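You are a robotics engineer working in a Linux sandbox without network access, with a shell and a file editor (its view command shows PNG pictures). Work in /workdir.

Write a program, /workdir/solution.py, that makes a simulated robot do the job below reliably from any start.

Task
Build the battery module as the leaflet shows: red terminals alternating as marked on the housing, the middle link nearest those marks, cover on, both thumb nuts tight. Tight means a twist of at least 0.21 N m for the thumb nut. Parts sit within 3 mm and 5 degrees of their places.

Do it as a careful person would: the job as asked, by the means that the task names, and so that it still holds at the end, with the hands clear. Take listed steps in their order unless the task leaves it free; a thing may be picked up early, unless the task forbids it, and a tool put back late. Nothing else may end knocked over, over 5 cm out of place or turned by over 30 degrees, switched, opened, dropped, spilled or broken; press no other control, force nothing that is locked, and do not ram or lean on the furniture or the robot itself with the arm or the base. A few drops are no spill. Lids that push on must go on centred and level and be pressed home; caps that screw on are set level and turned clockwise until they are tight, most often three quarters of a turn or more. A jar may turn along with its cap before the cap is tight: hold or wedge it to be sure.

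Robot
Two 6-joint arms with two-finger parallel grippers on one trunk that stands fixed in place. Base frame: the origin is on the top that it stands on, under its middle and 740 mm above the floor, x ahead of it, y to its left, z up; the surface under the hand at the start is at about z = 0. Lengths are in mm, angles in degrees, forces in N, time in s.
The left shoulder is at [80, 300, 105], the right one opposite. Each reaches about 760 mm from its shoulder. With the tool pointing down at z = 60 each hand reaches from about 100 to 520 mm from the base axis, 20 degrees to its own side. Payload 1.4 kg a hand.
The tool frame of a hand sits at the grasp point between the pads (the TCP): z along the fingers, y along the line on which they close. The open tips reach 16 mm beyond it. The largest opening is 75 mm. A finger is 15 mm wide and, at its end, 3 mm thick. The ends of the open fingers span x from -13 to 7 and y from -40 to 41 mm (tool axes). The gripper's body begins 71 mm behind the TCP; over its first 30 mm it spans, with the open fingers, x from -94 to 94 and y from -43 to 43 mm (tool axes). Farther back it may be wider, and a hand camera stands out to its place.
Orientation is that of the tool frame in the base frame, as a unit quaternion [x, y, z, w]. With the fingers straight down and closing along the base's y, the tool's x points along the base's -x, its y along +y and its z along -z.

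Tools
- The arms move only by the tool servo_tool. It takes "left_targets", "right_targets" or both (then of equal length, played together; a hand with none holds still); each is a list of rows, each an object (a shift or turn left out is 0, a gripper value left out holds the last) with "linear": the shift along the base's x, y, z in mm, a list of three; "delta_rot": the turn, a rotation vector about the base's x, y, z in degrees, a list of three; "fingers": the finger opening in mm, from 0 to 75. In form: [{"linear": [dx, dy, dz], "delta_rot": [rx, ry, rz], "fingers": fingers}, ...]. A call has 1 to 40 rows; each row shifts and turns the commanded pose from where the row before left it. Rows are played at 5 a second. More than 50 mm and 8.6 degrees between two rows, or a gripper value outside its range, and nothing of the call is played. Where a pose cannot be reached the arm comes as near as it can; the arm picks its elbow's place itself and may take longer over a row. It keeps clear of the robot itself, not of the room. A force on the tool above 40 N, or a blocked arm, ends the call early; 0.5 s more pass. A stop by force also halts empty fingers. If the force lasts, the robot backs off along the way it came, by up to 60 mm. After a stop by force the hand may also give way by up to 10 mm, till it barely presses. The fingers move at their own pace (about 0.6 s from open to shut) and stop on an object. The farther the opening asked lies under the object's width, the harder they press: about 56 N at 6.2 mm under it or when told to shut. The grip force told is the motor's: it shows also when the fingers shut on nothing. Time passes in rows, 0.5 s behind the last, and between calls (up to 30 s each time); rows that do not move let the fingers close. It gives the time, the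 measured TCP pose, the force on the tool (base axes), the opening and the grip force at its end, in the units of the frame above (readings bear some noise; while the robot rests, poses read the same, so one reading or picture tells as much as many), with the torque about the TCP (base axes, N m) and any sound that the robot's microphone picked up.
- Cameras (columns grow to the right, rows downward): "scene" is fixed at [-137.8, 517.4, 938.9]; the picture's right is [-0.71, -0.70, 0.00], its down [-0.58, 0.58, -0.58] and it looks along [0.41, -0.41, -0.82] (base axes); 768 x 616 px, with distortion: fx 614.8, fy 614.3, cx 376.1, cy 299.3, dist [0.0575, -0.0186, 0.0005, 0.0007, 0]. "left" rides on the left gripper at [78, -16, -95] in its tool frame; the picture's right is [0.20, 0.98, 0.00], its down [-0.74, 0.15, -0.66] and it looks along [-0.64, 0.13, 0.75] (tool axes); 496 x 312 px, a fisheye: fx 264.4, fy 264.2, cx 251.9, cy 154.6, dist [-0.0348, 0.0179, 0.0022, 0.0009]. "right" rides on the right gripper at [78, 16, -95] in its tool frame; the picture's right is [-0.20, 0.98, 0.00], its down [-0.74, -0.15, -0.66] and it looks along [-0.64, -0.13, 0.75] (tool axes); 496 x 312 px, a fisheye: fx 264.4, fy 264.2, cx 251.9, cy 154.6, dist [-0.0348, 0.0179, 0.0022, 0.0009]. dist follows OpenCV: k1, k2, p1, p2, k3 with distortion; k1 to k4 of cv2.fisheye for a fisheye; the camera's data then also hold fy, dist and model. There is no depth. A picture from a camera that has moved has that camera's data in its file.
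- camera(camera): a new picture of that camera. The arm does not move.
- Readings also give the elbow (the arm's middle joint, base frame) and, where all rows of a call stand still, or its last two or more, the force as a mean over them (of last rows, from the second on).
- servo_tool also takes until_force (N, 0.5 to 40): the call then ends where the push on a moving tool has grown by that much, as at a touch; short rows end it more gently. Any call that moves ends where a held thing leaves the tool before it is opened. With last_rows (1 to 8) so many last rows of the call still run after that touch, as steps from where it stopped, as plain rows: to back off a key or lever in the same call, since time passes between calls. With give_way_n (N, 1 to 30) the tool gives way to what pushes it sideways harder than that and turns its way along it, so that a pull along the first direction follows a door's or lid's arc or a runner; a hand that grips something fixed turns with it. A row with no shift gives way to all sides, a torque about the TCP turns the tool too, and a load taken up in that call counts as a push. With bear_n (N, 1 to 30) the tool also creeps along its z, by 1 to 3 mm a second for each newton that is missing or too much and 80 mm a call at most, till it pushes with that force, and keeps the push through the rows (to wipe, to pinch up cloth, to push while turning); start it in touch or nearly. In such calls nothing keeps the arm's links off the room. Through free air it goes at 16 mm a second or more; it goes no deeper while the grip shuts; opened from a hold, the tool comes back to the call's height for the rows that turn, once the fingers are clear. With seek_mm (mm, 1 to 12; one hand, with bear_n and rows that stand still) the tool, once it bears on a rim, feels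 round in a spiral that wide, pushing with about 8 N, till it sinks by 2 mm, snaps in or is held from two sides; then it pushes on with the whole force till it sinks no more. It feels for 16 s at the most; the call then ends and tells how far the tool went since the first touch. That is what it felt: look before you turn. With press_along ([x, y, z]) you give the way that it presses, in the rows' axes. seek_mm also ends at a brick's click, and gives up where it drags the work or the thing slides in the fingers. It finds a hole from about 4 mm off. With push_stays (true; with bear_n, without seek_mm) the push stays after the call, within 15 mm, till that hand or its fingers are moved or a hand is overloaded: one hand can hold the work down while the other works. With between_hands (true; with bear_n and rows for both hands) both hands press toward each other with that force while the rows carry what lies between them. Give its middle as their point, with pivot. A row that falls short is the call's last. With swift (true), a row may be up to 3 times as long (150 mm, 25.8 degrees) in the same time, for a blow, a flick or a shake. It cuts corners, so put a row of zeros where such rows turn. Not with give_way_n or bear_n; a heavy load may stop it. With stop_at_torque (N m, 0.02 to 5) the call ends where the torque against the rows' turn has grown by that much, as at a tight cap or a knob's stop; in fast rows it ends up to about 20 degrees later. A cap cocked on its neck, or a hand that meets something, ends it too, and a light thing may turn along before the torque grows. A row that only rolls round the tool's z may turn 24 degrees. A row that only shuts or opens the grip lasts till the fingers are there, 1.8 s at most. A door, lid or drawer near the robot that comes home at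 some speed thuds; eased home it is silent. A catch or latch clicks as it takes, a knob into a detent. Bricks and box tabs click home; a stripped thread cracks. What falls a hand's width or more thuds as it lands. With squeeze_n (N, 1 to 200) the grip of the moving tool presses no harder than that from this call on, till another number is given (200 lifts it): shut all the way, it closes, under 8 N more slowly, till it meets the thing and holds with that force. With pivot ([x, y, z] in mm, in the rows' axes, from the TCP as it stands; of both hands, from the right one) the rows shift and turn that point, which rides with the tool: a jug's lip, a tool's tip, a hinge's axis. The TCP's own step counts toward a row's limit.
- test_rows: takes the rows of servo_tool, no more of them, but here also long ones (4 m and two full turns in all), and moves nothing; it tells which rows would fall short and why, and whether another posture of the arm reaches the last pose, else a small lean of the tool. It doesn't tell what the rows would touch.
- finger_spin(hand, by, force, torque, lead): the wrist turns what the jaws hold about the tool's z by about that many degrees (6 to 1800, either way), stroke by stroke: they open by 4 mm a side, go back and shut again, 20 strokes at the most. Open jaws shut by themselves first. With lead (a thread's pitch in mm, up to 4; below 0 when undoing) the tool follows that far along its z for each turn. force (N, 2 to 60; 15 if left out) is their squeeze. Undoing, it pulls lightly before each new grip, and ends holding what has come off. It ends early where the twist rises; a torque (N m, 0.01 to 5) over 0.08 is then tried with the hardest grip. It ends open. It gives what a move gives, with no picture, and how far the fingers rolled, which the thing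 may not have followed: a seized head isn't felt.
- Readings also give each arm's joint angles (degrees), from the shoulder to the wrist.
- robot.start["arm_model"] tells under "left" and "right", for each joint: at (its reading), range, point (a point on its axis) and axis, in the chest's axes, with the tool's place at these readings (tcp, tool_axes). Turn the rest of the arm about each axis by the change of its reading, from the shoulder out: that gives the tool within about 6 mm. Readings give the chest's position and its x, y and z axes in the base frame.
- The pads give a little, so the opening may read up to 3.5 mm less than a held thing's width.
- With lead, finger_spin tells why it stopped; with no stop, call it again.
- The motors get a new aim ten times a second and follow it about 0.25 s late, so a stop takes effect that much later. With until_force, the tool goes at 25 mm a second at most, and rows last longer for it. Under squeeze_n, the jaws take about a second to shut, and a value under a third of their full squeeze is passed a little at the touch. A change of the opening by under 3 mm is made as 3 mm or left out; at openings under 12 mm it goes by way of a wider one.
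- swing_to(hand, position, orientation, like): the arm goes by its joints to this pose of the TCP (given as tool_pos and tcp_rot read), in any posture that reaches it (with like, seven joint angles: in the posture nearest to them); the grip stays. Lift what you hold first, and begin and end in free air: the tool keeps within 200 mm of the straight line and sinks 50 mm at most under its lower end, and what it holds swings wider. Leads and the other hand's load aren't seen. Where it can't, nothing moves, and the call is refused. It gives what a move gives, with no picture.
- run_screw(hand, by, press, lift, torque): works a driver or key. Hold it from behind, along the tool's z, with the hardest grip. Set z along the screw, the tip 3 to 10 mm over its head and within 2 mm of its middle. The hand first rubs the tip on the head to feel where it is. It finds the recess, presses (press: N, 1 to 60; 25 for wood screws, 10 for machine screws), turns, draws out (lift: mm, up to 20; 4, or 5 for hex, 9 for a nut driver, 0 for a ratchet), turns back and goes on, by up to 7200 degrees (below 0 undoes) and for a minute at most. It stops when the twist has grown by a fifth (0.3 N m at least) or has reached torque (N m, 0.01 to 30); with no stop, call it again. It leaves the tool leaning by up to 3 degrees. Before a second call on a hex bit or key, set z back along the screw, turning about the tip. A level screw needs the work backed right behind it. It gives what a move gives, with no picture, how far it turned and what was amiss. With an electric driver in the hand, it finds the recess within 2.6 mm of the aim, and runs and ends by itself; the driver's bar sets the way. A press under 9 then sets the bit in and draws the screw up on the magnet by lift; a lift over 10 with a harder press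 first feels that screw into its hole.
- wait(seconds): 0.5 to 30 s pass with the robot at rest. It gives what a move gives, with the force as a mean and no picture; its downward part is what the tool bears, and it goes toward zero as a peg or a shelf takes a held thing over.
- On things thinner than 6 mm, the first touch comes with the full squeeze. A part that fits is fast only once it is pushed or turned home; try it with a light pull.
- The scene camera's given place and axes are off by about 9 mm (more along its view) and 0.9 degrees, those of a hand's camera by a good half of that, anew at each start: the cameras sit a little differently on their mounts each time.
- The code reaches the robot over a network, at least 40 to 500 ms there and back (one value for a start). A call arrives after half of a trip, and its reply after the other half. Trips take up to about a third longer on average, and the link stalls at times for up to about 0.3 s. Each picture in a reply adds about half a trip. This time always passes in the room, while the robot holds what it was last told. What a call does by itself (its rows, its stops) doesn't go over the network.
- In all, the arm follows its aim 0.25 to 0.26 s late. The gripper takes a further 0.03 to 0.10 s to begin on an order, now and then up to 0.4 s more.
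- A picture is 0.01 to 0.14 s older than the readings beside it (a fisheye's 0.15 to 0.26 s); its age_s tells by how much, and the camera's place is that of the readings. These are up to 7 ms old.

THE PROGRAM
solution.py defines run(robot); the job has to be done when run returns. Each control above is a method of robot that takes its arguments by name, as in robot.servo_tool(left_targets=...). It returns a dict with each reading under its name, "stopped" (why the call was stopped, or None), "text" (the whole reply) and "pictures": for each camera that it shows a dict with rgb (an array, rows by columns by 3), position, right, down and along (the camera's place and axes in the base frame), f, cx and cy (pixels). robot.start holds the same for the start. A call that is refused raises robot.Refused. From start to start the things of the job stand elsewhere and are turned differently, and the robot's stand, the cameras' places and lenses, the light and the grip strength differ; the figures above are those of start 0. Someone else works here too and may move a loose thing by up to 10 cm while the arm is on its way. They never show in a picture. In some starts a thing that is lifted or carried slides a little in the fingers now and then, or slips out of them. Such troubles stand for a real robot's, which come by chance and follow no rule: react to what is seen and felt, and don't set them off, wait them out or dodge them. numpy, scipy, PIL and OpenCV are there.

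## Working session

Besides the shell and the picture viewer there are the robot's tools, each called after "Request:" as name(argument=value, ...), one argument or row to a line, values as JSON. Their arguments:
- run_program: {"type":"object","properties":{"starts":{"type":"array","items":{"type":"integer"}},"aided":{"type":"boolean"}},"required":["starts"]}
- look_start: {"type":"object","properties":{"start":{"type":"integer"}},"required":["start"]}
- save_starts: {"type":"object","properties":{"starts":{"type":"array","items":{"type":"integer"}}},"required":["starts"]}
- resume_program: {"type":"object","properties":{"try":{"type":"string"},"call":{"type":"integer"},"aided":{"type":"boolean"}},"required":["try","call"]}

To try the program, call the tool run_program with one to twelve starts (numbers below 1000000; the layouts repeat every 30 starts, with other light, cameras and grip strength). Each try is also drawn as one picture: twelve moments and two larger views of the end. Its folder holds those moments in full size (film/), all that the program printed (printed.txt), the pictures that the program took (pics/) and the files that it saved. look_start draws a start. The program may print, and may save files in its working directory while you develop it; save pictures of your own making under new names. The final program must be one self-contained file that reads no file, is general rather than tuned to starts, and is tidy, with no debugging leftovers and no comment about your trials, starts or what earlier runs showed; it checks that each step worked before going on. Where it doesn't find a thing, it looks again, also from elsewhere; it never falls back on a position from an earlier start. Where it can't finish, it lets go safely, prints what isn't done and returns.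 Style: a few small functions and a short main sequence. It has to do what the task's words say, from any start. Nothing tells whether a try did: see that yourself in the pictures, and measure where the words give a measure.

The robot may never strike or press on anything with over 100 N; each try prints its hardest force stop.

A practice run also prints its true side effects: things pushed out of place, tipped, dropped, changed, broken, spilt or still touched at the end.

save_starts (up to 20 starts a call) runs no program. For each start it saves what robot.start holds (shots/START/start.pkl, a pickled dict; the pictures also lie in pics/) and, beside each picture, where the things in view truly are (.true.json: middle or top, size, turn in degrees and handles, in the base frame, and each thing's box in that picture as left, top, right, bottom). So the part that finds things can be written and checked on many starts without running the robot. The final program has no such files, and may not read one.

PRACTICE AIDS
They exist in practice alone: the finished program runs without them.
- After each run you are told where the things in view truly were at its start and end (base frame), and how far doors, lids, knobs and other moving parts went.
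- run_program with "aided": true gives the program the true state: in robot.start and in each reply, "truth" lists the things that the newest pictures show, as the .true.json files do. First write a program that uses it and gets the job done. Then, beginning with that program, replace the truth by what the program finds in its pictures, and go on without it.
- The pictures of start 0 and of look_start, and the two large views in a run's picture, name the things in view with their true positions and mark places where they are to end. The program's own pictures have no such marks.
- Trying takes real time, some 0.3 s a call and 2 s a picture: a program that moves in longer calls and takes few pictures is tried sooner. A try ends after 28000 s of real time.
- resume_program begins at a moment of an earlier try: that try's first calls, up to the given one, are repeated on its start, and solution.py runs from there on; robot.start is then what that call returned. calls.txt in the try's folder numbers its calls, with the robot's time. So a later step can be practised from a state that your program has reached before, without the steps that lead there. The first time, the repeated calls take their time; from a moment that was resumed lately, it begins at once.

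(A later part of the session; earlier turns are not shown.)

View /workdir/dev/a.png

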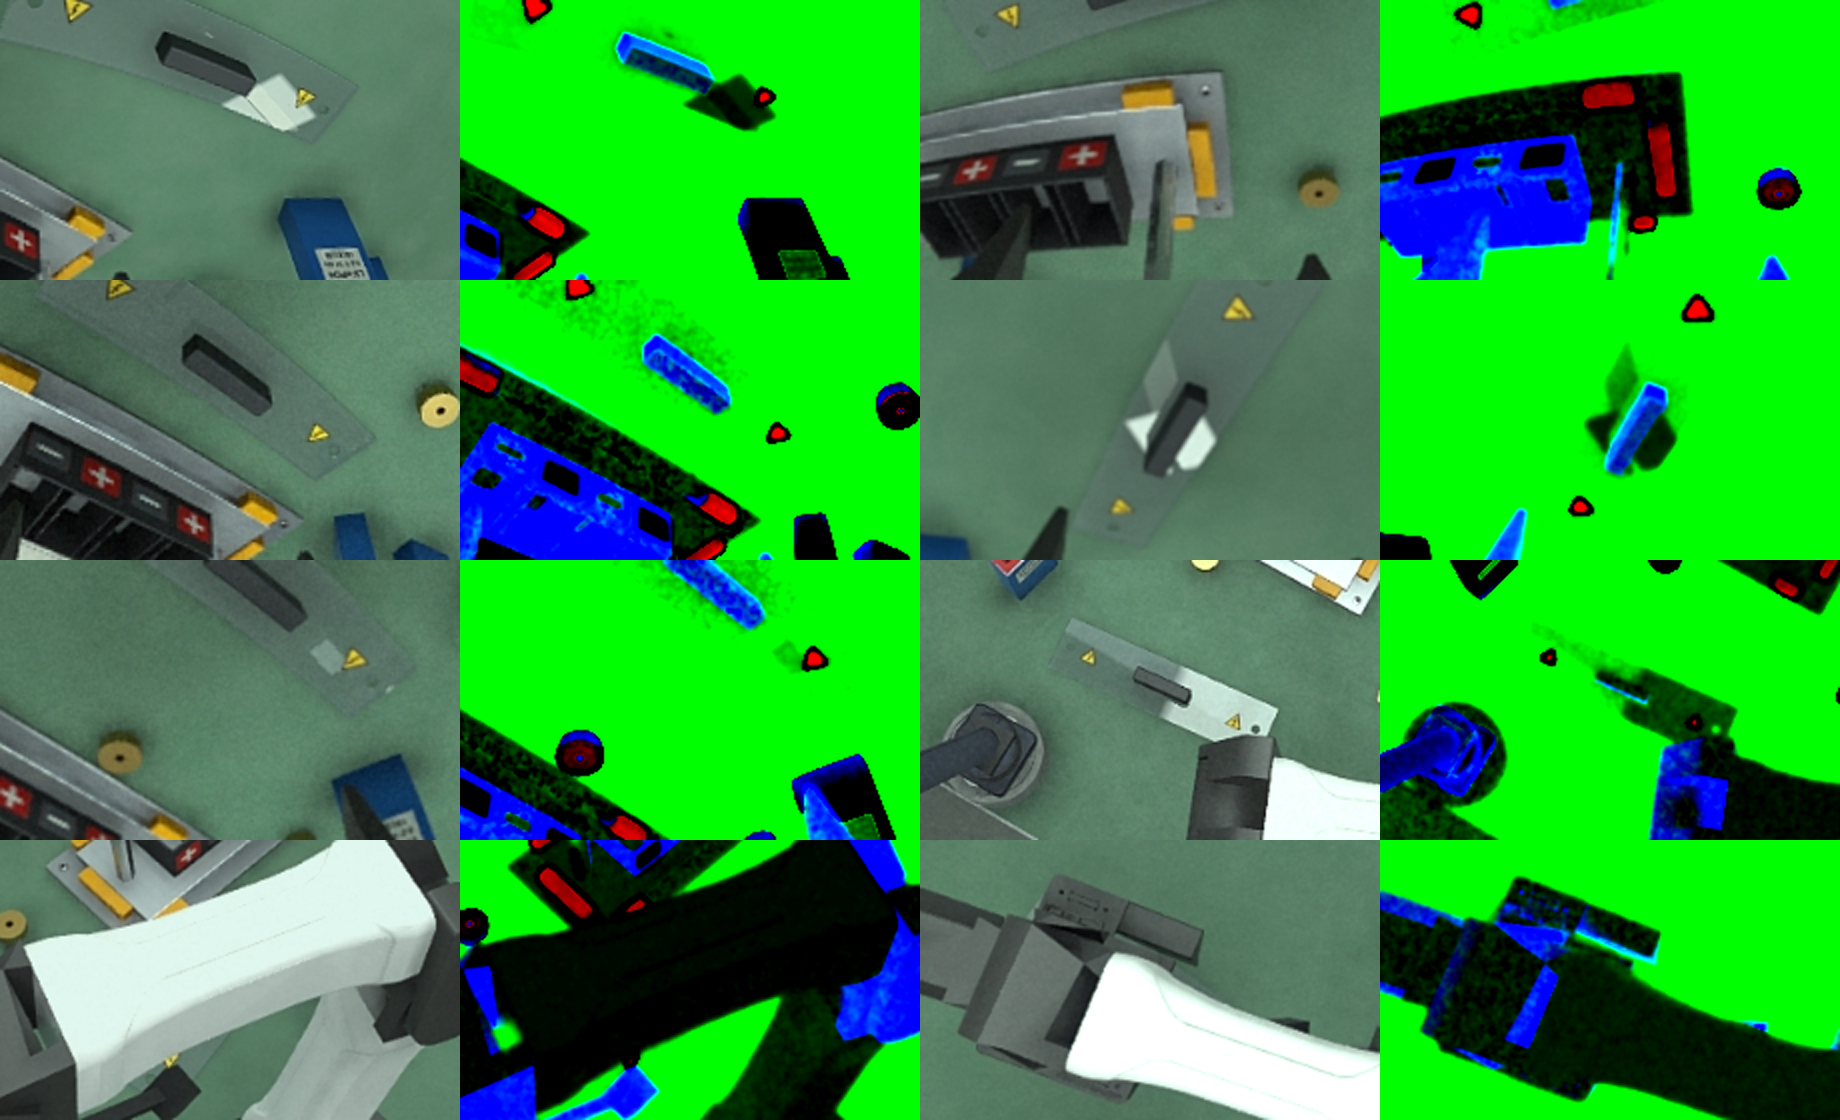

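```bash
cd /workdir; ls; ls src dev runs; wc -l src/*; cat src/a_frames.py src/b_shapes.py src/c_parts.py
```

```text
dev
pics
runs
shots
solution.py
src
start0
dev:
a.png
b.png
ba.py
build.py
cal1.pkl
cal2.pkl
cam.py
dims.json
dims2.json
dv.py
explib.py
fing.py
geo.py
hba.pkl
hviews.pkl
kin.py
l0.png
l1.png
lay.py
m0.png
m1.png
m2.png
mont.py
spy.py
t1.py
t10.py
t11.py
t12.py
t13.py
t14.py
t2.py
t3.py
t4.py
t5.py
t6.py
t7.py
t8.py
t9.py
vis.py
x1.py
x2.py

runs:
002_start1
004_start3
005_start3
006_start3
007_start0
007_start13
007_start20
007_start29
007_start6
007_start9
008_start13
009_start13
009_start16

src:
a_frames.py
b_shapes.py
c_parts.py
d_view.py
e_arm.py
f_plan.py
g_find.py
   71 src/a_frames.py
   73 src/b_shapes.py
   67 src/c_parts.py
  219 src/d_view.py
  172 src/e_arm.py
   13 src/f_plan.py
  118 src/g_find.py
  733 total
"""Builds the battery module: separators, cells, links, cover, thumb nuts.

Every part has a solid model whose outline is fitted to the edges in the pictures. The housing
is the landmark that calibrates the arms. Lengths are in mm and angles in degrees.
"""
import itertools

import cv2
import numpy as np
from numpy.linalg import inv, norm
from scipy.optimize import least_squares
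from scipy.spatial.transform import Rotation


class Trouble(Exception):
    """A step did not work."""


# ---------------------------------------------------------------- frames

def shift(x=0.0, y=0.0, z=0.0):
    pose = np.eye(4)
    pose[:3, 3] = x, y, z
    return pose


def turn(axis, degrees):
    """The turn about axis 0, 1 or 2; an array of angles gives an array of turns."""
    angle = np.radians(degrees)
    i, j = (axis + 1) % 3, (axis + 2) % 3
    pose = np.tile(np.eye(4), np.shape(angle) + (1, 1))
    pose[..., i, i] = pose[..., j, j] = np.cos(angle)
    pose[..., j, i] = np.sin(angle)
    pose[..., i, j] = -np.sin(angle)
    return pose


def frame(position, axes):
    pose = shift(*position)
    pose[:3, :3] = axes
    return pose


def to_pose(step):
    """The pose for a step of six numbers: a shift and a rotation vector."""
    return frame(step[:3], Rotation.from_rotvec(step[3:], degrees=True).as_matrix())


def to_step(pose):
    spin = Rotation.from_matrix(pose[..., :3, :3]).as_rotvec(degrees=True)
    return np.concatenate([pose[..., :3, 3], spin], -1)


def carry(pose, points):
    """Points of a frame, seen from outside it; the pose may be an array of poses."""
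    return np.asarray(points, float) @ pose[..., :3, :3].swapaxes(-1, -2) + pose[..., None, :3, 3]


def blend(first, second, share):
    """The pose that share of the way from the first to the second."""
    return first @ to_pose(share * to_step(inv(first) @ second))


def yaw(pose):
    return np.degrees(np.arctan2(pose[1, 0], pose[0, 0]))


def unit(vectors):
    return vectors / (norm(vectors, axis=-1, keepdims=True) + 1e-12)


# ---------------------------------------------------------------- shapes

# OTHER stands for any colour; BULK is for rough shapes, whose outlines are not fitted.
TABLE, STEEL, BLACK, AMBER, RED, BLUE, TAN, ORANGE, COPPER, BRASS, YELLOW, PAPER, OTHER, BULK = range(14)


def prism(corners, bottom, top, colour):
    return [(x, y, bottom) for x, y in corners], [(x, y, top) for x, y in corners], colour


def box(x, y, length, width, bottom, top, colour):
    signs = (-1, -1), (1, -1), (1, 1), (-1, 1)
    return prism([(x + i * length / 2, y + j * width / 2) for i, j in signs], bottom, top, colour)


def rod(x, y, radius, bottom, top, colour, sides=12):
    angles = np.arange(sides) * 2 * np.pi / sides
    return prism(np.c_[x + radius * np.cos(angles), y + radius * np.sin(angles)], bottom, top, colour)


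class Model:
    """A union of convex solids, each given by its bottom ring, its top ring and its colour."""

    def __init__(self, solids):
        self.solids = [(np.array(low, float), np.array(high, float), colour) for low, high, colour in solids]
        normals, offsets, edges = [], [], []
        for low, high, _ in self.solids:
            low2, high2 = np.roll(low, -1, 0), np.roll(high, -1, 0)
            faces = np.vstack([np.cross(high2 - low, high - low2),
                               np.cross(low, low2).sum(0), np.cross(high, high2).sum(0)])
            middles = np.vstack([(low + low2 + high + high2) / 4, low.mean(0), high.mean(0)])
            faces = unit(faces * ((middles - middles[-2:].mean(0)) * faces).sum(1, keepdims=True))
            normals.append(faces)
            offsets.append((faces * middles).sum(1))
            sides = faces[:-2]
            for edge in ((low, low2, sides, faces[-2]), (high, high2, sides, faces[-1]),
                         (low, high, sides, np.roll(sides, 1, 0))):
                edges.append(np.stack(np.broadcast_arrays(*edge), 1))
        self.first_face = np.cumsum([0] + [len(faces) for faces in normals[:-1]])
        self.normals, self.offsets, self.edges = np.vstack(normals), np.concatenate(offsets), np.vstack(edges)
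        self.colours = np.array([colour for _, _, colour in solids])
        self.edge_colours = np.repeat(self.colours, [3 * len(low) for low, _, _ in solids])
        self.low, self.high = self.edges[:, 0].min(0), self.edges[:, 0].max(0)
        self.middle, self.radius = (self.low + self.high) / 2, norm(self.high - self.low) / 2

    def distance(self, points):
        """How far the points lie outside (negative: inside); near corners it errs on the low side."""
        return np.maximum.reduceat(points @ self.normals.T - self.offsets, self.first_face, 1).min(1)

    def cast(self, pose, rays):
        """Depth and colour where rays from the origin first meet the model at this pose."""
        slopes = (rays @ pose[:3, :3] @ self.normals.T).astype(np.float32)
        slopes[slopes == 0] = 1e-9
        depths = (self.offsets - self.normals @ inv(pose)[:3, 3]).astype(np.float32) / slopes
        enter = np.maximum.reduceat(np.where(slopes < 0, depths, 0), self.first_face, 1)
        leave = np.minimum.reduceat(np.where(slopes > 0, depths, 1e5), self.first_face, 1)
        enter[enter >= leave] = np.inf
        return enter.min(1), self.colours[enter.argmin(1)]

    def skin(self, spacing):
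        """Points all over the surface, about that far apart."""
        points = []
        for low, high, _ in self.solids:
            quads = [(low[k - 1], low[k], high[k - 1], high[k]) for k in range(len(low))]
            quads += [ring[np.array([0, 1, 3, 2]) * len(ring) // 4] for ring in (low, high)]
            for a, b, c, d in quads:
                for t in np.linspace(0, 1, int(max(norm(c - a), norm(d - b)) / spacing) + 2):
                    start, end = a + t * (c - a), b + t * (d - b)
                    points.append(np.linspace(start, end, int(norm(end - start) / spacing) + 2))
        points = np.vstack(points)
        return points[np.unique(np.round(points / (0.6 * spacing)), axis=0, return_index=True)[1]]


PITCH, FLOOR, RIM, POST, SHOULDER, STUD = 38.4, 15, 55, 102.5, 132, 148
CELL_TOP, TERMINAL, ROW, COVER_THICK = 97.5, 108, 16, 3
SLOTS = [shift(x, 0, 8) for x in (-42, 0, 42)]
BOTH = -1, 1

MODELS = {
    'housing': Model(
        [box(0, 0, 287.4, 127.3, 0, 6, STEEL), box(0, 0, 240, 100, 6, FLOOR, STEEL)]
        + [box(100 * i, 57 * j, 28.7, 12, 6, 17, AMBER) for i in BOTH for j in BOTH]
        + [box(127.6 * i, 0, 12, 58.8, 6, 17, AMBER) for i in BOTH]
        + [box(0, 30.7 * j, 149, 3.5, FLOOR, RIM, BLACK) for j in BOTH]
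        + [box(72.8 * i, 0, 3.5, 64.8, FLOOR, RIM, BLACK) for i in BOTH]
        + [box(k * PITCH, 0, 11, 62, FLOOR, RIM - 2, BLACK) for k in (-1, 0, 1)]
        + [box(k * PITCH, -32.4, 28, .4, 22.8, 44.7, RED) for k in (-1.5, .5)]
        + [rod(POST * i, 0, 7.25, FLOOR, SHOULDER, STEEL, 6) for i in BOTH]
        + [rod(POST * i, 0, 3, SHOULDER, STUD, STEEL, 8) for i in BOTH]),
    'leaflet': Model(
        [([(-210, -95, 0), (210, -95, 0), (210, -88, 0), (-210, -88, 0)],
          [(-210, 56, 262), (210, 56, 262), (210, 63, 262), (-210, 63, 262)], PAPER),
         box(0, 4, 420, 184, 0, 3, BULK), box(0, 20, 300, 8, 0, 180, BULK)]),
    'holder': Model([box(0, 0, 123, 70, 0, 7.5, STEEL), box(0, 0, 99, 69, 7.5, 32, STEEL)]),
    'separator': Model([box(0, 0, 3.9, 55, 0, 93.5, TAN)]),
    'cell': Model(
        [box(0, 0, 25.6, 55.4, 0, 96, BLUE), box(0, 0, 24.5, 54, 96, 96.3, STEEL),
         box(0, -ROW, 21.3, 20.3, 96, CELL_TOP, RED), box(0, ROW, 21.3, 20.3, 96, CELL_TOP, BLACK)]
        + [rod(0, ROW * j, 3.5, CELL_TOP, TERMINAL, STEEL, 8) for j in BOTH]),
    'link': Model(
        [box(0, 0, 56, 17, 0, 2, COPPER), box(0, 0, 17.3, 16.5, 2, 16.5, ORANGE)]
        + [rod(19.1 * i, 0, 4.9, 1.9, 2.1, OTHER) for i in BOTH]),
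    'cover': Model(
        [box(0, 0, 232, 58, 0, COVER_THICK, OTHER), box(0, 0, 60, 12, COVER_THICK, 25, BLACK)]
        + [prism([(82 * i - 8, -7), (82 * i + 8, -7), (82 * i, 7)], 3, 3.1, YELLOW) for i in BOTH]),
    'nut': Model([rod(0, 0, 14.2, 0, 15.5, BRASS, 20), rod(0, 0, 3.1, 15.5, 15.6, BLACK, 8)]),
    'mast': Model([rod(0, 0, 50, 0, 70, BULK), rod(0, 0, 28, 70, 650, BULK, 8)]),
    'wall': Model([box(0, 100, 2000, 200, 0, 900, BULK)]),
}
MODELS['rack'] = Model(MODELS['holder'].solids + [
    (carry(slot, low), carry(slot, high), colour) for slot in SLOTS for low, high, colour in MODELS['separator'].solids])

# Cuts through a finger, from its tip: z, front and back x, inner and outer y beyond the gap.
FINGER_CUTS = [(14.2, 5.7, -5.5, .1, 2.9), (-1.6, 5.7, -19.6, .2, 5.5),
               (-15.1, 6.1, -32, 1.1, 8.1), (-51, 6.1, -64.3, 3.2, 23.1)]


def finger(sign):
    rings = [[(front, sign * inner, z), (front, sign * outer, z), (back, sign * outer, z), (back, sign * inner, z)]
             for z, front, back, inner, outer in FINGER_CUTS]
    solids = [(low, high, BLACK) for low, high in zip(rings, rings[1:])]
    return Model(solids + [box(-45, sign * 14, 103, 26, -68, -51, BULK)])


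FINGERS = {sign: finger(sign) for sign in BOTH}
GRIPPER = Model([box(-42, 0, 94, 104, -95, -66, BULK), rod(-44, 0, 32, -170, -95, BULK, 8)])
CAMERA = Model([box(0, 0, 30, 30, -26, 4, BULK)])
LINKS = [Model([solid]) for solid in (
    rod(0, 0, 55, -105, 40, BULK, 8), box(0, 0, 64, 84, -30, 295, BULK), box(-52, 0, 76, 70, -20, 275, BULK),
    box(0, 0, 64, 70, -25, 50, BULK), box(-32, 0, 126, 60, -30, 30, BULK))]


class Thing:
    """Something with a shape and a pose; placed tells that it sits in the module."""

    def __init__(self, kind, pose, model=None):
        self.kind, self.pose, self.model = kind, pose, model or MODELS[kind]
        self.placed = False
```

```bash
cd /workdir; cat src/d_view.py src/e_arm.py
```

```text
# ---------------------------------------------------------------- pictures

# Middle and half width of the hue, then the ranges of saturation and of value.
COLOURS = {
    TABLE: (145, 35, .15, .6, .15, 2), STEEL: (0, 999, -1, .2, .25, 2), BLACK: (0, 999, -1, 2, -1, .27),
    AMBER: (38, 10, .62, 2, .35, 2), RED: (0, 13, .5, 2, .2, 2), BLUE: (215, 22, .5, 2, .12, 2),
    TAN: (43, 14, .25, .6, .3, 2), ORANGE: (20, 11, .62, 2, .3, 2), COPPER: (22, 16, .4, 2, .15, 2),
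    BRASS: (48, 22, .42, 2, .12, 2), YELLOW: (52, 10, .55, 2, .35, 2), PAPER: (0, 999, -1, .22, .55, 9)}
TABLE_GREEN = np.array([.34, .49, .39])


def colour_maps(rgb):
    """The picture balanced on the green mat, and for each colour how well each pixel has it."""
    def ramp(x):
        return np.clip(x + .5, 0, 1)

    image = rgb.astype(np.float32) / 255
    smooth = cv2.GaussianBlur(image, (0, 0), .8)
    pixels = smooth[::4, ::4].reshape(-1, 3)
    red, green, blue = pixels.T
    mat = pixels[(green > 1.18 * red) & (green > 1.02 * blue) & (green > .12)]
    gain = (TABLE_GREEN / np.median(mat, 0) if len(mat) > 100 else np.ones(3)).astype(np.float32)
    hue, sat, val = cv2.split(cv2.cvtColor(smooth * gain, cv2.COLOR_RGB2HSV))
    maps = np.full((OTHER + 1,) + hue.shape, .5, np.float32)
    for colour, (middle, spread, sat_low, sat_high, val_low, val_high) in COLOURS.items():
        maps[colour] = (ramp((spread - abs((hue - middle + 180) % 360 - 180)) / 8)
                        * ramp((sat - sat_low) / .12) * ramp((sat_high - sat) / .12)
                        * ramp((val - val_low) / .1) * ramp((val_high - val) / .1))
    return image * gain, maps


def sample(image, pixels):
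    pixels = pixels.astype(np.float32)
    return cv2.remap(image, pixels[..., 0], pixels[..., 1], cv2.INTER_LINEAR, borderMode=cv2.BORDER_REPLICATE)


class View:
    """A picture with its lens, the camera's pose and what of the robot stood in front of it."""

    def __init__(self, picture):
        self.image, self.maps = colour_maps(picture['rgb'])
        self.size = np.array(self.image.shape[1::-1])
        self.fisheye = picture['model'] == 'fisheye'
        self.dist = np.array(picture['dist'], float)
        self.focal = np.array([picture['f'], picture['fy']])
        self.centre = np.array([picture['cx'], picture['cy']])
        axes = np.column_stack([picture['right'], picture['down'], picture['along']])
        self.pose = frame(picture['position'], Rotation.from_matrix(axes).as_matrix())
        self.blockers = []

    def project(self, points):
        """The pixels of points in the camera's frame."""
        x, y, z = np.moveaxis(points, -1, 0)
        k = self.dist
        if self.fisheye:
            radius = np.hypot(x, y) + 1e-9
            angle = np.arctan2(radius, z)
            scale = angle * np.polyval([*k[3::-1], 1], angle ** 2) / radius
            return np.stack([x * scale, y * scale], -1) * self.focal + self.centre
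        x, y = x / np.maximum(z, 1e-3), y / np.maximum(z, 1e-3)
        square = np.minimum(x * x + y * y, 3)
        scale = np.polyval([k[4], k[1], k[0], 1], square) + 2 * k[2] * y + 2 * k[3] * x
        return np.stack([x * scale + k[3] * square, y * scale + k[2] * square], -1) * self.focal + self.centre

    def rays(self, pixels):
        """Unit rays through the pixels, in the camera's frame."""
        flat = (np.reshape(pixels, (-1, 1, 2)) - self.centre) / self.focal
        undistort = cv2.fisheye.undistortPoints if self.fisheye else cv2.undistortPoints
        flat = undistort(flat, np.eye(3), self.dist)[:, 0]
        return unit(np.c_[flat, np.ones(len(flat))])

    def covers(self, points):
        pixels = self.project(points)
        return ((pixels > 3) & (pixels < self.size - 4)).all(-1) & (points[..., 2] > 15)

    def cast(self, rays, things):
        """Depth and colour of what the rays meet first among the things and the robot."""
        depths, colours = np.full(len(rays), np.inf), np.full(len(rays), TABLE)
        for model, pose in self.blockers + [(thing.model, inv(self.pose) @ thing.pose) for thing in things]:
            near = np.flatnonzero(norm(np.cross(rays, carry(pose, model.middle)), axis=1) < model.radius)
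            if len(near):
                depth, colour = model.cast(pose, rays[near])
                colours[near] = np.where(depth < depths[near], colour, colours[near])
                depths[near] = np.minimum(depth, depths[near])
        return depths, colours

    def sees(self, points, things):
        """The pixels of points in the room, and whether the view of each is free."""
        points = carry(inv(self.pose), points)
        pixels = self.project(points)
        grid = np.stack(np.meshgrid(*(np.arange(0, side + 6, 6.) for side in self.size)), -1)
        depths = self.cast(self.rays(grid), things)[0].reshape(grid.shape[:2])
        depths = cv2.erode(np.minimum(depths, 1e4).astype(np.float32), np.ones((3, 3)))
        return pixels, self.covers(points) & (sample(depths, pixels / 6) > norm(points, axis=-1) - 10)


class Outline:
    """Points along the visible colour borders of a thing, with their pixels and outward normals."""

    def __init__(self, view, thing, scene, spacing=4):
        self.view, pose = view, inv(view.pose) @ thing.pose
        starts, ends, left, right = thing.model.edges.transpose(1, 0, 2)
        sight = starts - inv(pose)[:3, 3]
        rims = np.flatnonzero(((left * sight).sum(1) < 0) != ((right * sight).sum(1) < 0))
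        lengths = norm(view.project(carry(pose, starts[rims])) - view.project(carry(pose, ends[rims])), axis=1)
        counts = np.clip(np.round(lengths / spacing), lengths > 1.2, 60).astype(int)
        edge = np.repeat(rims, counts)
        share = np.concatenate([(np.arange(count) + .5) / count for count in counts] + [[]])
        local = starts[edge] + (ends - starts)[edge] * share[:, None]
        points, colours = carry(pose, local), thing.model.edge_colours[edge]
        along = unit((ends - starts)[edge]) @ pose[:3, :3].T
        outward = np.cross(points, along)
        outward = unit(outward * (outward * ((left + right)[edge] @ pose[:3, :3].T)).sum(1, keepdims=True))
        rays = unit(unit(points) + np.multiply.outer([0, 1.6, -1.6], outward) / view.focal[0])
        depths, met = (found.reshape(3, -1) for found in view.cast(rays.reshape(-1, 3), scene))
        depths = depths - norm(points, axis=1)
        keep = view.covers(points) & (depths[0] > -.7) & (depths[1] > -12) & (colours != BULK)
        keep &= (met[1] != colours) & (met[2] == colours) & ((met[1] != BULK) | (depths[1] > 20))
        self.edge, self.share = edge[keep], share[keep]
        self.local, self.points, self.colours = local[keep], points[keep], colours[keep]
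        self.pixels = view.project(self.points)
        self.tangents = unit(view.project(self.points + .05 * along[keep]) - self.pixels)
        normals = self.tangents[:, ::-1] * (-1, 1)
        away = view.project(self.points + .05 * outward[keep]) - self.pixels
        self.normals = normals * np.sign((normals * away).sum(1, keepdims=True))

    def gaps(self, reach):
        """How far outward the picture's edge lies from each point (pixels), and how sure that is."""
        steps = np.arange(-reach - 3, reach + 3.1, .5)
        lines = self.pixels[:, None] + steps[:, None] * self.normals[:, None]
        profile = sum(sample(self.view.image, lines + k * self.tangents[:, None]) for k in (-1, 0, 1)) / 3
        slope = norm(profile[:, 2:] - profile[:, :-2], axis=2)
        before, here, after = slope[:, 4:-6], slope[:, 5:-5], slope[:, 6:-4]
        own = np.zeros(lines.shape[:2])
        for colour in set(self.colours):
            own[self.colours == colour] = sample(self.view.maps[colour], lines[self.colours == colour])
        match, steps = own[:, 2:-10] * (1 - own[:, 10:-2]), steps[6:-6]
        score = ((here >= before) & (here >= after)) * np.minimum(here / .05, 1) ** 2 * here ** .5
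        score *= (match + .03) * np.exp(-.5 * (steps / reach) ** 2)
        best = np.arange(len(score)), score.argmax(1)
        gaps = steps[best[1]] + .25 * (before - after)[best] / np.minimum((before + after - 2 * here)[best], -1e-6)
        weights = np.minimum(here[best] / .06, 1) * np.minimum(2 * match[best] + .1, 1) * (score[best] > 0)
        return gaps * (weights > 0), weights

    def contrast(self, pose):
        """For an array of poses of the thing: how many points have its colour inside and not outside."""
        pixels, total = self.view.project(carry(inv(self.view.pose) @ pose, self.local)), np.zeros(len(pose))
        for colour, step in itertools.product(set(self.colours), (-3.5, -1.5, 1.5, 3.5)):
            spots = (pixels + step * self.normals)[:, self.colours == colour]
            total -= np.sign(step) * sample(self.view.maps[colour], spots).sum(1) * (.15 if colour == STEEL else .5)
        return total

    def slopes(self, thing):
        """How far the points move outward (pixels) for small steps of the camera and of the thing."""
        moved = self.view.project(self.points + .01 * np.eye(3)[:, None]) - self.pixels
        push = (moved * self.normals).sum(2).T / .01
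        own = push @ (inv(self.view.pose) @ thing.pose)[:3, :3]
        return (-np.c_[push, np.radians(np.cross(self.points, push))],
                np.c_[own, np.radians(np.cross(self.local, own))])


def fit(views, things, scene, doubts, reaches=(8, 6, 4, 3, 2)):
    """Moves cameras and things, as far as their doubts allow, till outlines and edges agree.

    Returns for each pair of view and thing how many outline points agree and how many there are.
    """
    items = list(views) + list(things)
    starts = [item.pose for item in items]
    stiffness = np.concatenate([np.maximum(doubts.get(item, np.zeros(6)), 1e-3) ** -2. for item in items])
    for reach in reaches:
        rows, spans = [np.zeros((0, 6 * len(items) + 2))], {}
        for view, thing in itertools.product(views, things):
            outline = Outline(view, thing, scene)
            first = sum(map(len, rows))
            spans[view, thing] = slice(first, first + len(outline.points))
            if len(outline.points):
                slopes = np.zeros((len(outline.points), len(items), 6))
                slopes[:, items.index(view)], slopes[:, items.index(thing)] = outline.slopes(thing)
                rows.append(np.column_stack([slopes.reshape(len(slopes), -1), *outline.gaps(reach)]))
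        rows = np.vstack(rows)
        slopes, gaps, weights = rows[:, :-2], rows[:, -2], rows[:, -1]
        moved = np.concatenate([to_step(inv(start) @ item.pose) for start, item in zip(starts, items)])
        misses = gaps
        for scale in reach / np.array([1.5, 2.5, 3.5, 4, 4]):
            pull = slopes.T * (.5 * weights / (1 + (misses / scale) ** 2) ** 2)
            steps = np.linalg.solve(pull @ slopes + np.diag(stiffness), pull @ gaps - stiffness * moved)
            misses = gaps - slopes @ steps
        for item, step in zip(items, steps.reshape(-1, 6)):
            item.pose = item.pose @ to_pose(step)
    good = weights * (abs(misses) < 1)
    return {pair: (good[span].sum(), len(good[span])) for pair, span in spans.items()}


def scan(views, thing, scene, reach, turns, count=13):
    """Shifts and turns the thing on the bench to where its colours show best; returns that score."""
    steps = np.linspace(-reach, reach, count)
    shifts = np.array([shift(x, y) for x in steps for y in steps])
    start, best = thing.pose, (-np.inf, None)
    for angle in turns:
        thing.pose = frame(start[:3, 3], (turn(2, angle) @ start)[:3, :3])
        poses = shifts @ thing.pose
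        scores = sum(Outline(view, thing, scene + [thing], 5).contrast(poses) for view in views)
        best = max(best, (scores.max(), poses[scores.argmax()]), key=lambda pair: pair[0])
    thing.pose = best[1]
    return best[0]


def swivel(view, thing, scene, reach=6):
    """Turns a camera whose aim is only roughly known till the thing's colours show best."""
    steps = np.linspace(-reach, reach, 25)
    sight = unit((inv(view.pose) @ thing.pose)[:3, 3])
    across = unit(np.cross(sight, (0, 1, 0)))
    spins = np.array(list(itertools.product(steps, steps, steps[2::5]))) @ [across, np.cross(sight, across), sight]
    cameras = np.tile(view.pose, (len(spins), 1, 1))
    cameras[:, :3, :3] = view.pose[:3, :3] @ Rotation.from_rotvec(spins, degrees=True).as_matrix()
    scores = Outline(view, thing, scene, 7).contrast(view.pose @ inv(cameras) @ thing.pose)
    view.pose = cameras[scores.argmax()]


# ---------------------------------------------------------------- arms

JOINTS = [((0, 0, 0), 2), ((20, 0, 0), 1), ((0, 0, 264), 1), ((-60, 0, 245), 1), ((0, 0, 74), 0), ((0, 0, 0), 2)]
TOOL = shift(44, 0, 166.3)
LIMITS = np.array([[-140, -88, 16, -88, -88, -118], [140, 118, 175, 88, 88, 118]])
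FRICTION = np.array([.42, .85, .9, .68, .6, .52])
# How far the base, the joints' zeros and the tool may be from where the readings have them.
ARM_DOUBT = np.array([15, 15, 8, 1, 1.5, 2.5, 1, 2, 2, 3, 3, 3, 1.5, 1.5, 1.5, .5, .5, .5])


def chain(angles):
    """The frames of the six joints and of the tool, from the shoulder."""
    frames = [np.eye(4)]
    for (offset, axis), angle in zip(JOINTS, np.moveaxis(angles, -1, 0)):
        frames.append(frames[-1] @ shift(*offset) @ turn(axis, angle))
    return frames[1:] + [frames[-1] @ TOOL]


def unchain(pose):
    """The joint angles for a tool pose seen from the shoulder; nan where it is too far."""
    x, y, z = (pose @ inv(TOOL))[:3, 3]
    bearing = np.arctan2(y, x)
    axes = turn(2, -np.degrees(bearing)) @ pose
    pitch = np.arctan2(axes[0, 2], axes[2, 2]) % (2 * np.pi)
    out, up = np.hypot(x, y) - 20 - 74 * np.sin(pitch), z - 74 * np.cos(pitch)
    upper, fore = 264, np.hypot(60, 245)
    cosine = (out ** 2 + up ** 2 - upper ** 2 - fore ** 2) / (2 * upper * fore)
    if abs(cosine) > 1:
        return np.full(6, np.nan)
    bend = np.arccos(cosine)
    shoulder = np.arctan2(out, up) - np.arctan2(fore * np.sin(bend), upper + fore * cosine)
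    elbow = bend + np.arctan2(60, 245)
    return np.degrees([bearing, shoulder, elbow, pitch - shoulder - elbow,
                       np.arcsin(-axes[1, 2]), np.arctan2(axes[1, 0], axes[1, 1])])


def slack(angles):
    """Degrees left to the nearest joint limit."""
    return np.nan_to_num(np.minimum(angles - LIMITS[0], LIMITS[1] - angles).min(-1), nan=-99)


def aim(heading, tilt):
    """The tool pointing down, then tilted so that the fingers lead toward the heading."""
    return turn(2, heading) @ turn(1, 180 - tilt)


def ease(count):
    """Shares of a way that start and end slowly."""
    return .5 - .5 * np.cos(np.linspace(0, np.pi, count + 1))


class Arm:
    """One arm: its calibration, its readings and moves that allow for its joints' friction."""

    def __init__(self, robot, side):
        self.robot, self.side, self.sign = robot, side, 1 if side == 'left' else -1
        self.base = shift(60, 300 * self.sign, 105)
        self.errors, self.sightings = np.zeros(18), []
        self.bias, self.load, self.grip, self.other = np.zeros(6), None, None, None
        self.read(robot.start)
        self.command = self.reading
        self.mount = inv(self.reading) @ View(robot.start['pictures'][side]).pose

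    def read(self, reply):
        """Takes the joint readings, sharpened by the finer reading of the tool's place."""
        joints = np.delete(reply[self.side + '_joint angles'], 2) - np.array([0, 0, 0, 0, 90, 0])
        joints[[0, 4, 5]] *= -self.sign
        places = (self.base @ chain(joints + np.vstack([np.zeros(6), .1 * np.eye(6)]))[-1])[:, :3, 3]
        slopes, miss = (places[1:] - places[0]) / .1, reply[self.side + '_tool_pos'] - places[0]
        self.angles = joints + np.linalg.solve(slopes @ slopes.T + 10 * np.eye(6), slopes @ miss)
        self.reply, self.reading = reply, self.base @ chain(self.angles)[-1]
        self.opening = reply[self.side + '_grip_width']
        if self.load:
            self.load.pose = self.tool() @ self.grip

    def frames(self, angles, errors=None):
        """The true frames of the joints and the tool at these readings."""
        base, zeros, tool = (self.errors if errors is None else errors).reshape(3, 6)
        frames = [self.base @ to_pose(base) @ pose for pose in chain(angles + zeros)]
        return frames[:-1] + [frames[-1] @ to_pose(tool)]

    def tool(self, angles=None):
        return self.frames(self.angles if angles is None else angles)[-1]

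    def solve(self, pose):
        base, zeros, tool = self.errors.reshape(3, 6)
        return unchain(inv(self.base @ to_pose(base)) @ pose @ inv(to_pose(tool))) - zeros

    def pieces(self, angles, opening):
        """The arm's models with their poses: links from the base on, gripper, camera, fingers."""
        *joints, tool = self.frames(angles)
        return (list(zip(LINKS, joints)) + [(GRIPPER, tool), (CAMERA, tool @ self.mount)]
                + [(FINGERS[sign], tool @ shift(y=sign * opening / 2)) for sign in BOTH])

    def body(self):
        return [Thing('arm', pose, model) for model, pose in self.pieces(self.angles, self.opening)]

    def calibrate(self, landmark):
        """Fits the arm's errors to all poses from which its camera has seen the landmark."""
        angles, seen = (np.array(column) for column in zip(*self.sightings))

        def misses(errors):
            steps = to_step(inv(landmark) @ self.frames(angles, errors)[-1] @ self.mount @ inv(seen) @ landmark)
            return np.r_[(steps / (1, 1, 1, .3, .3, .3)).ravel(), errors / ARM_DOUBT]

        self.errors = least_squares(misses, self.errors, loss='soft_l1', x_scale=ARM_DOUBT, max_nfev=30).x

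    def play(self, path, **options):
        """Commands these joint angles, one row each, or more where a row would be too long."""
        rows = []
        for goal in self.base @ chain(np.clip(path + self.bias, LIMITS[0] + .5, LIMITS[1] - .5))[-1]:
            step = np.r_[goal[:3, 3] - self.command[:3, 3], to_step(goal @ inv(self.command))[3:]]
            count = int(max(norm(step[:3]) / 48, norm(step[3:]) / 8.2)) + 1
            rows += [{'linear': list(step[:3] / count), 'delta_rot': list(step[3:] / count)}] * count
            self.command = goal
        for first in range(0, len(rows), 40):
            self.send(rows[first:first + 40], **options)

    def send(self, rows, **options):
        reply = self.robot.servo_tool(**{self.side + '_targets': rows}, **options)
        self.read(reply)
        self.other.read(reply)
        if reply['stopped'] or any('out of reach' in name for name in reply):
            self.command = self.reading
            raise Trouble(reply['stopped'] or 'a move fell short')

    def follow(self, path, shake=0, touching=False, **options):
        """Moves along a path of joint angles, each joint led by its friction.

        A fading shake of that many rows at the end frees the joints, so that they rest where they
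        are told. Unless the tool is touching something, what is then missing is learnt as sag.
        """
        path = np.array(path)
        if slack(path).min() < 0:
            raise Trouble('a move is out of reach')
        speeds = np.gradient(path, axis=0)
        speeds *= np.ptp(path, axis=0).max() / (abs(speeds).max(1, keepdims=True) + 1e-9)
        led = path + FRICTION * np.clip(speeds / .3, -1, 1)
        waves = np.linspace(2.1, .7, shake) * (-1) ** np.arange(shake)
        rest = path[-1] + np.outer(np.r_[waves, 0], FRICTION * (1, 1, -1, 1, 1, 1)) if shake else led[-1]
        self.play(np.vstack([led, rest]), **options)
        if not touching:
            self.bias += (.7 if shake else .5) * np.clip(path[-1] - self.angles, -3, 3)

    def sweep(self, *stops):
        """The path from here through these joint angles, at travelling speed."""
        corners = np.array([self.angles, *stops])
        moves = norm(np.diff(self.tool(corners)[:, :3, 3], axis=0), axis=1) / 42
        turns = abs(np.diff(corners, axis=0)).max(1) / 8
        times = np.r_[0, np.cumsum(np.maximum(moves, turns) + 1e-6)]
        moments = ease(int(times[-1] * 1.3) + 2) * times[-1]
        return np.column_stack([np.interp(moments, times, column) for column in corners.T])

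    def line(self, goal, pace=10):
        """The path that takes the tool straight to the goal, by about that many mm a row."""
        start = self.tool()
        step = to_step(inv(start) @ goal)
        count = int(max(norm(step[:3]) / pace, norm(step[3:]) / 4)) + 1
        return np.array([self.solve(blend(start, goal, share)) for share in ease(count)])

    def settle(self, goal, within=1.2):
        """Goes straight to the goal and corrects till the tool is there."""
        for _ in range(4):
            self.follow(self.line(goal), shake=12)
            miss = to_step(inv(goal) @ self.tool())
            if norm(miss[:3]) < within and norm(miss[3:]) < within / 2:
                break

    def set_fingers(self, opening, squeeze=200):
        self.send([{'fingers': opening}, {}], squeeze_n=squeeze)
```

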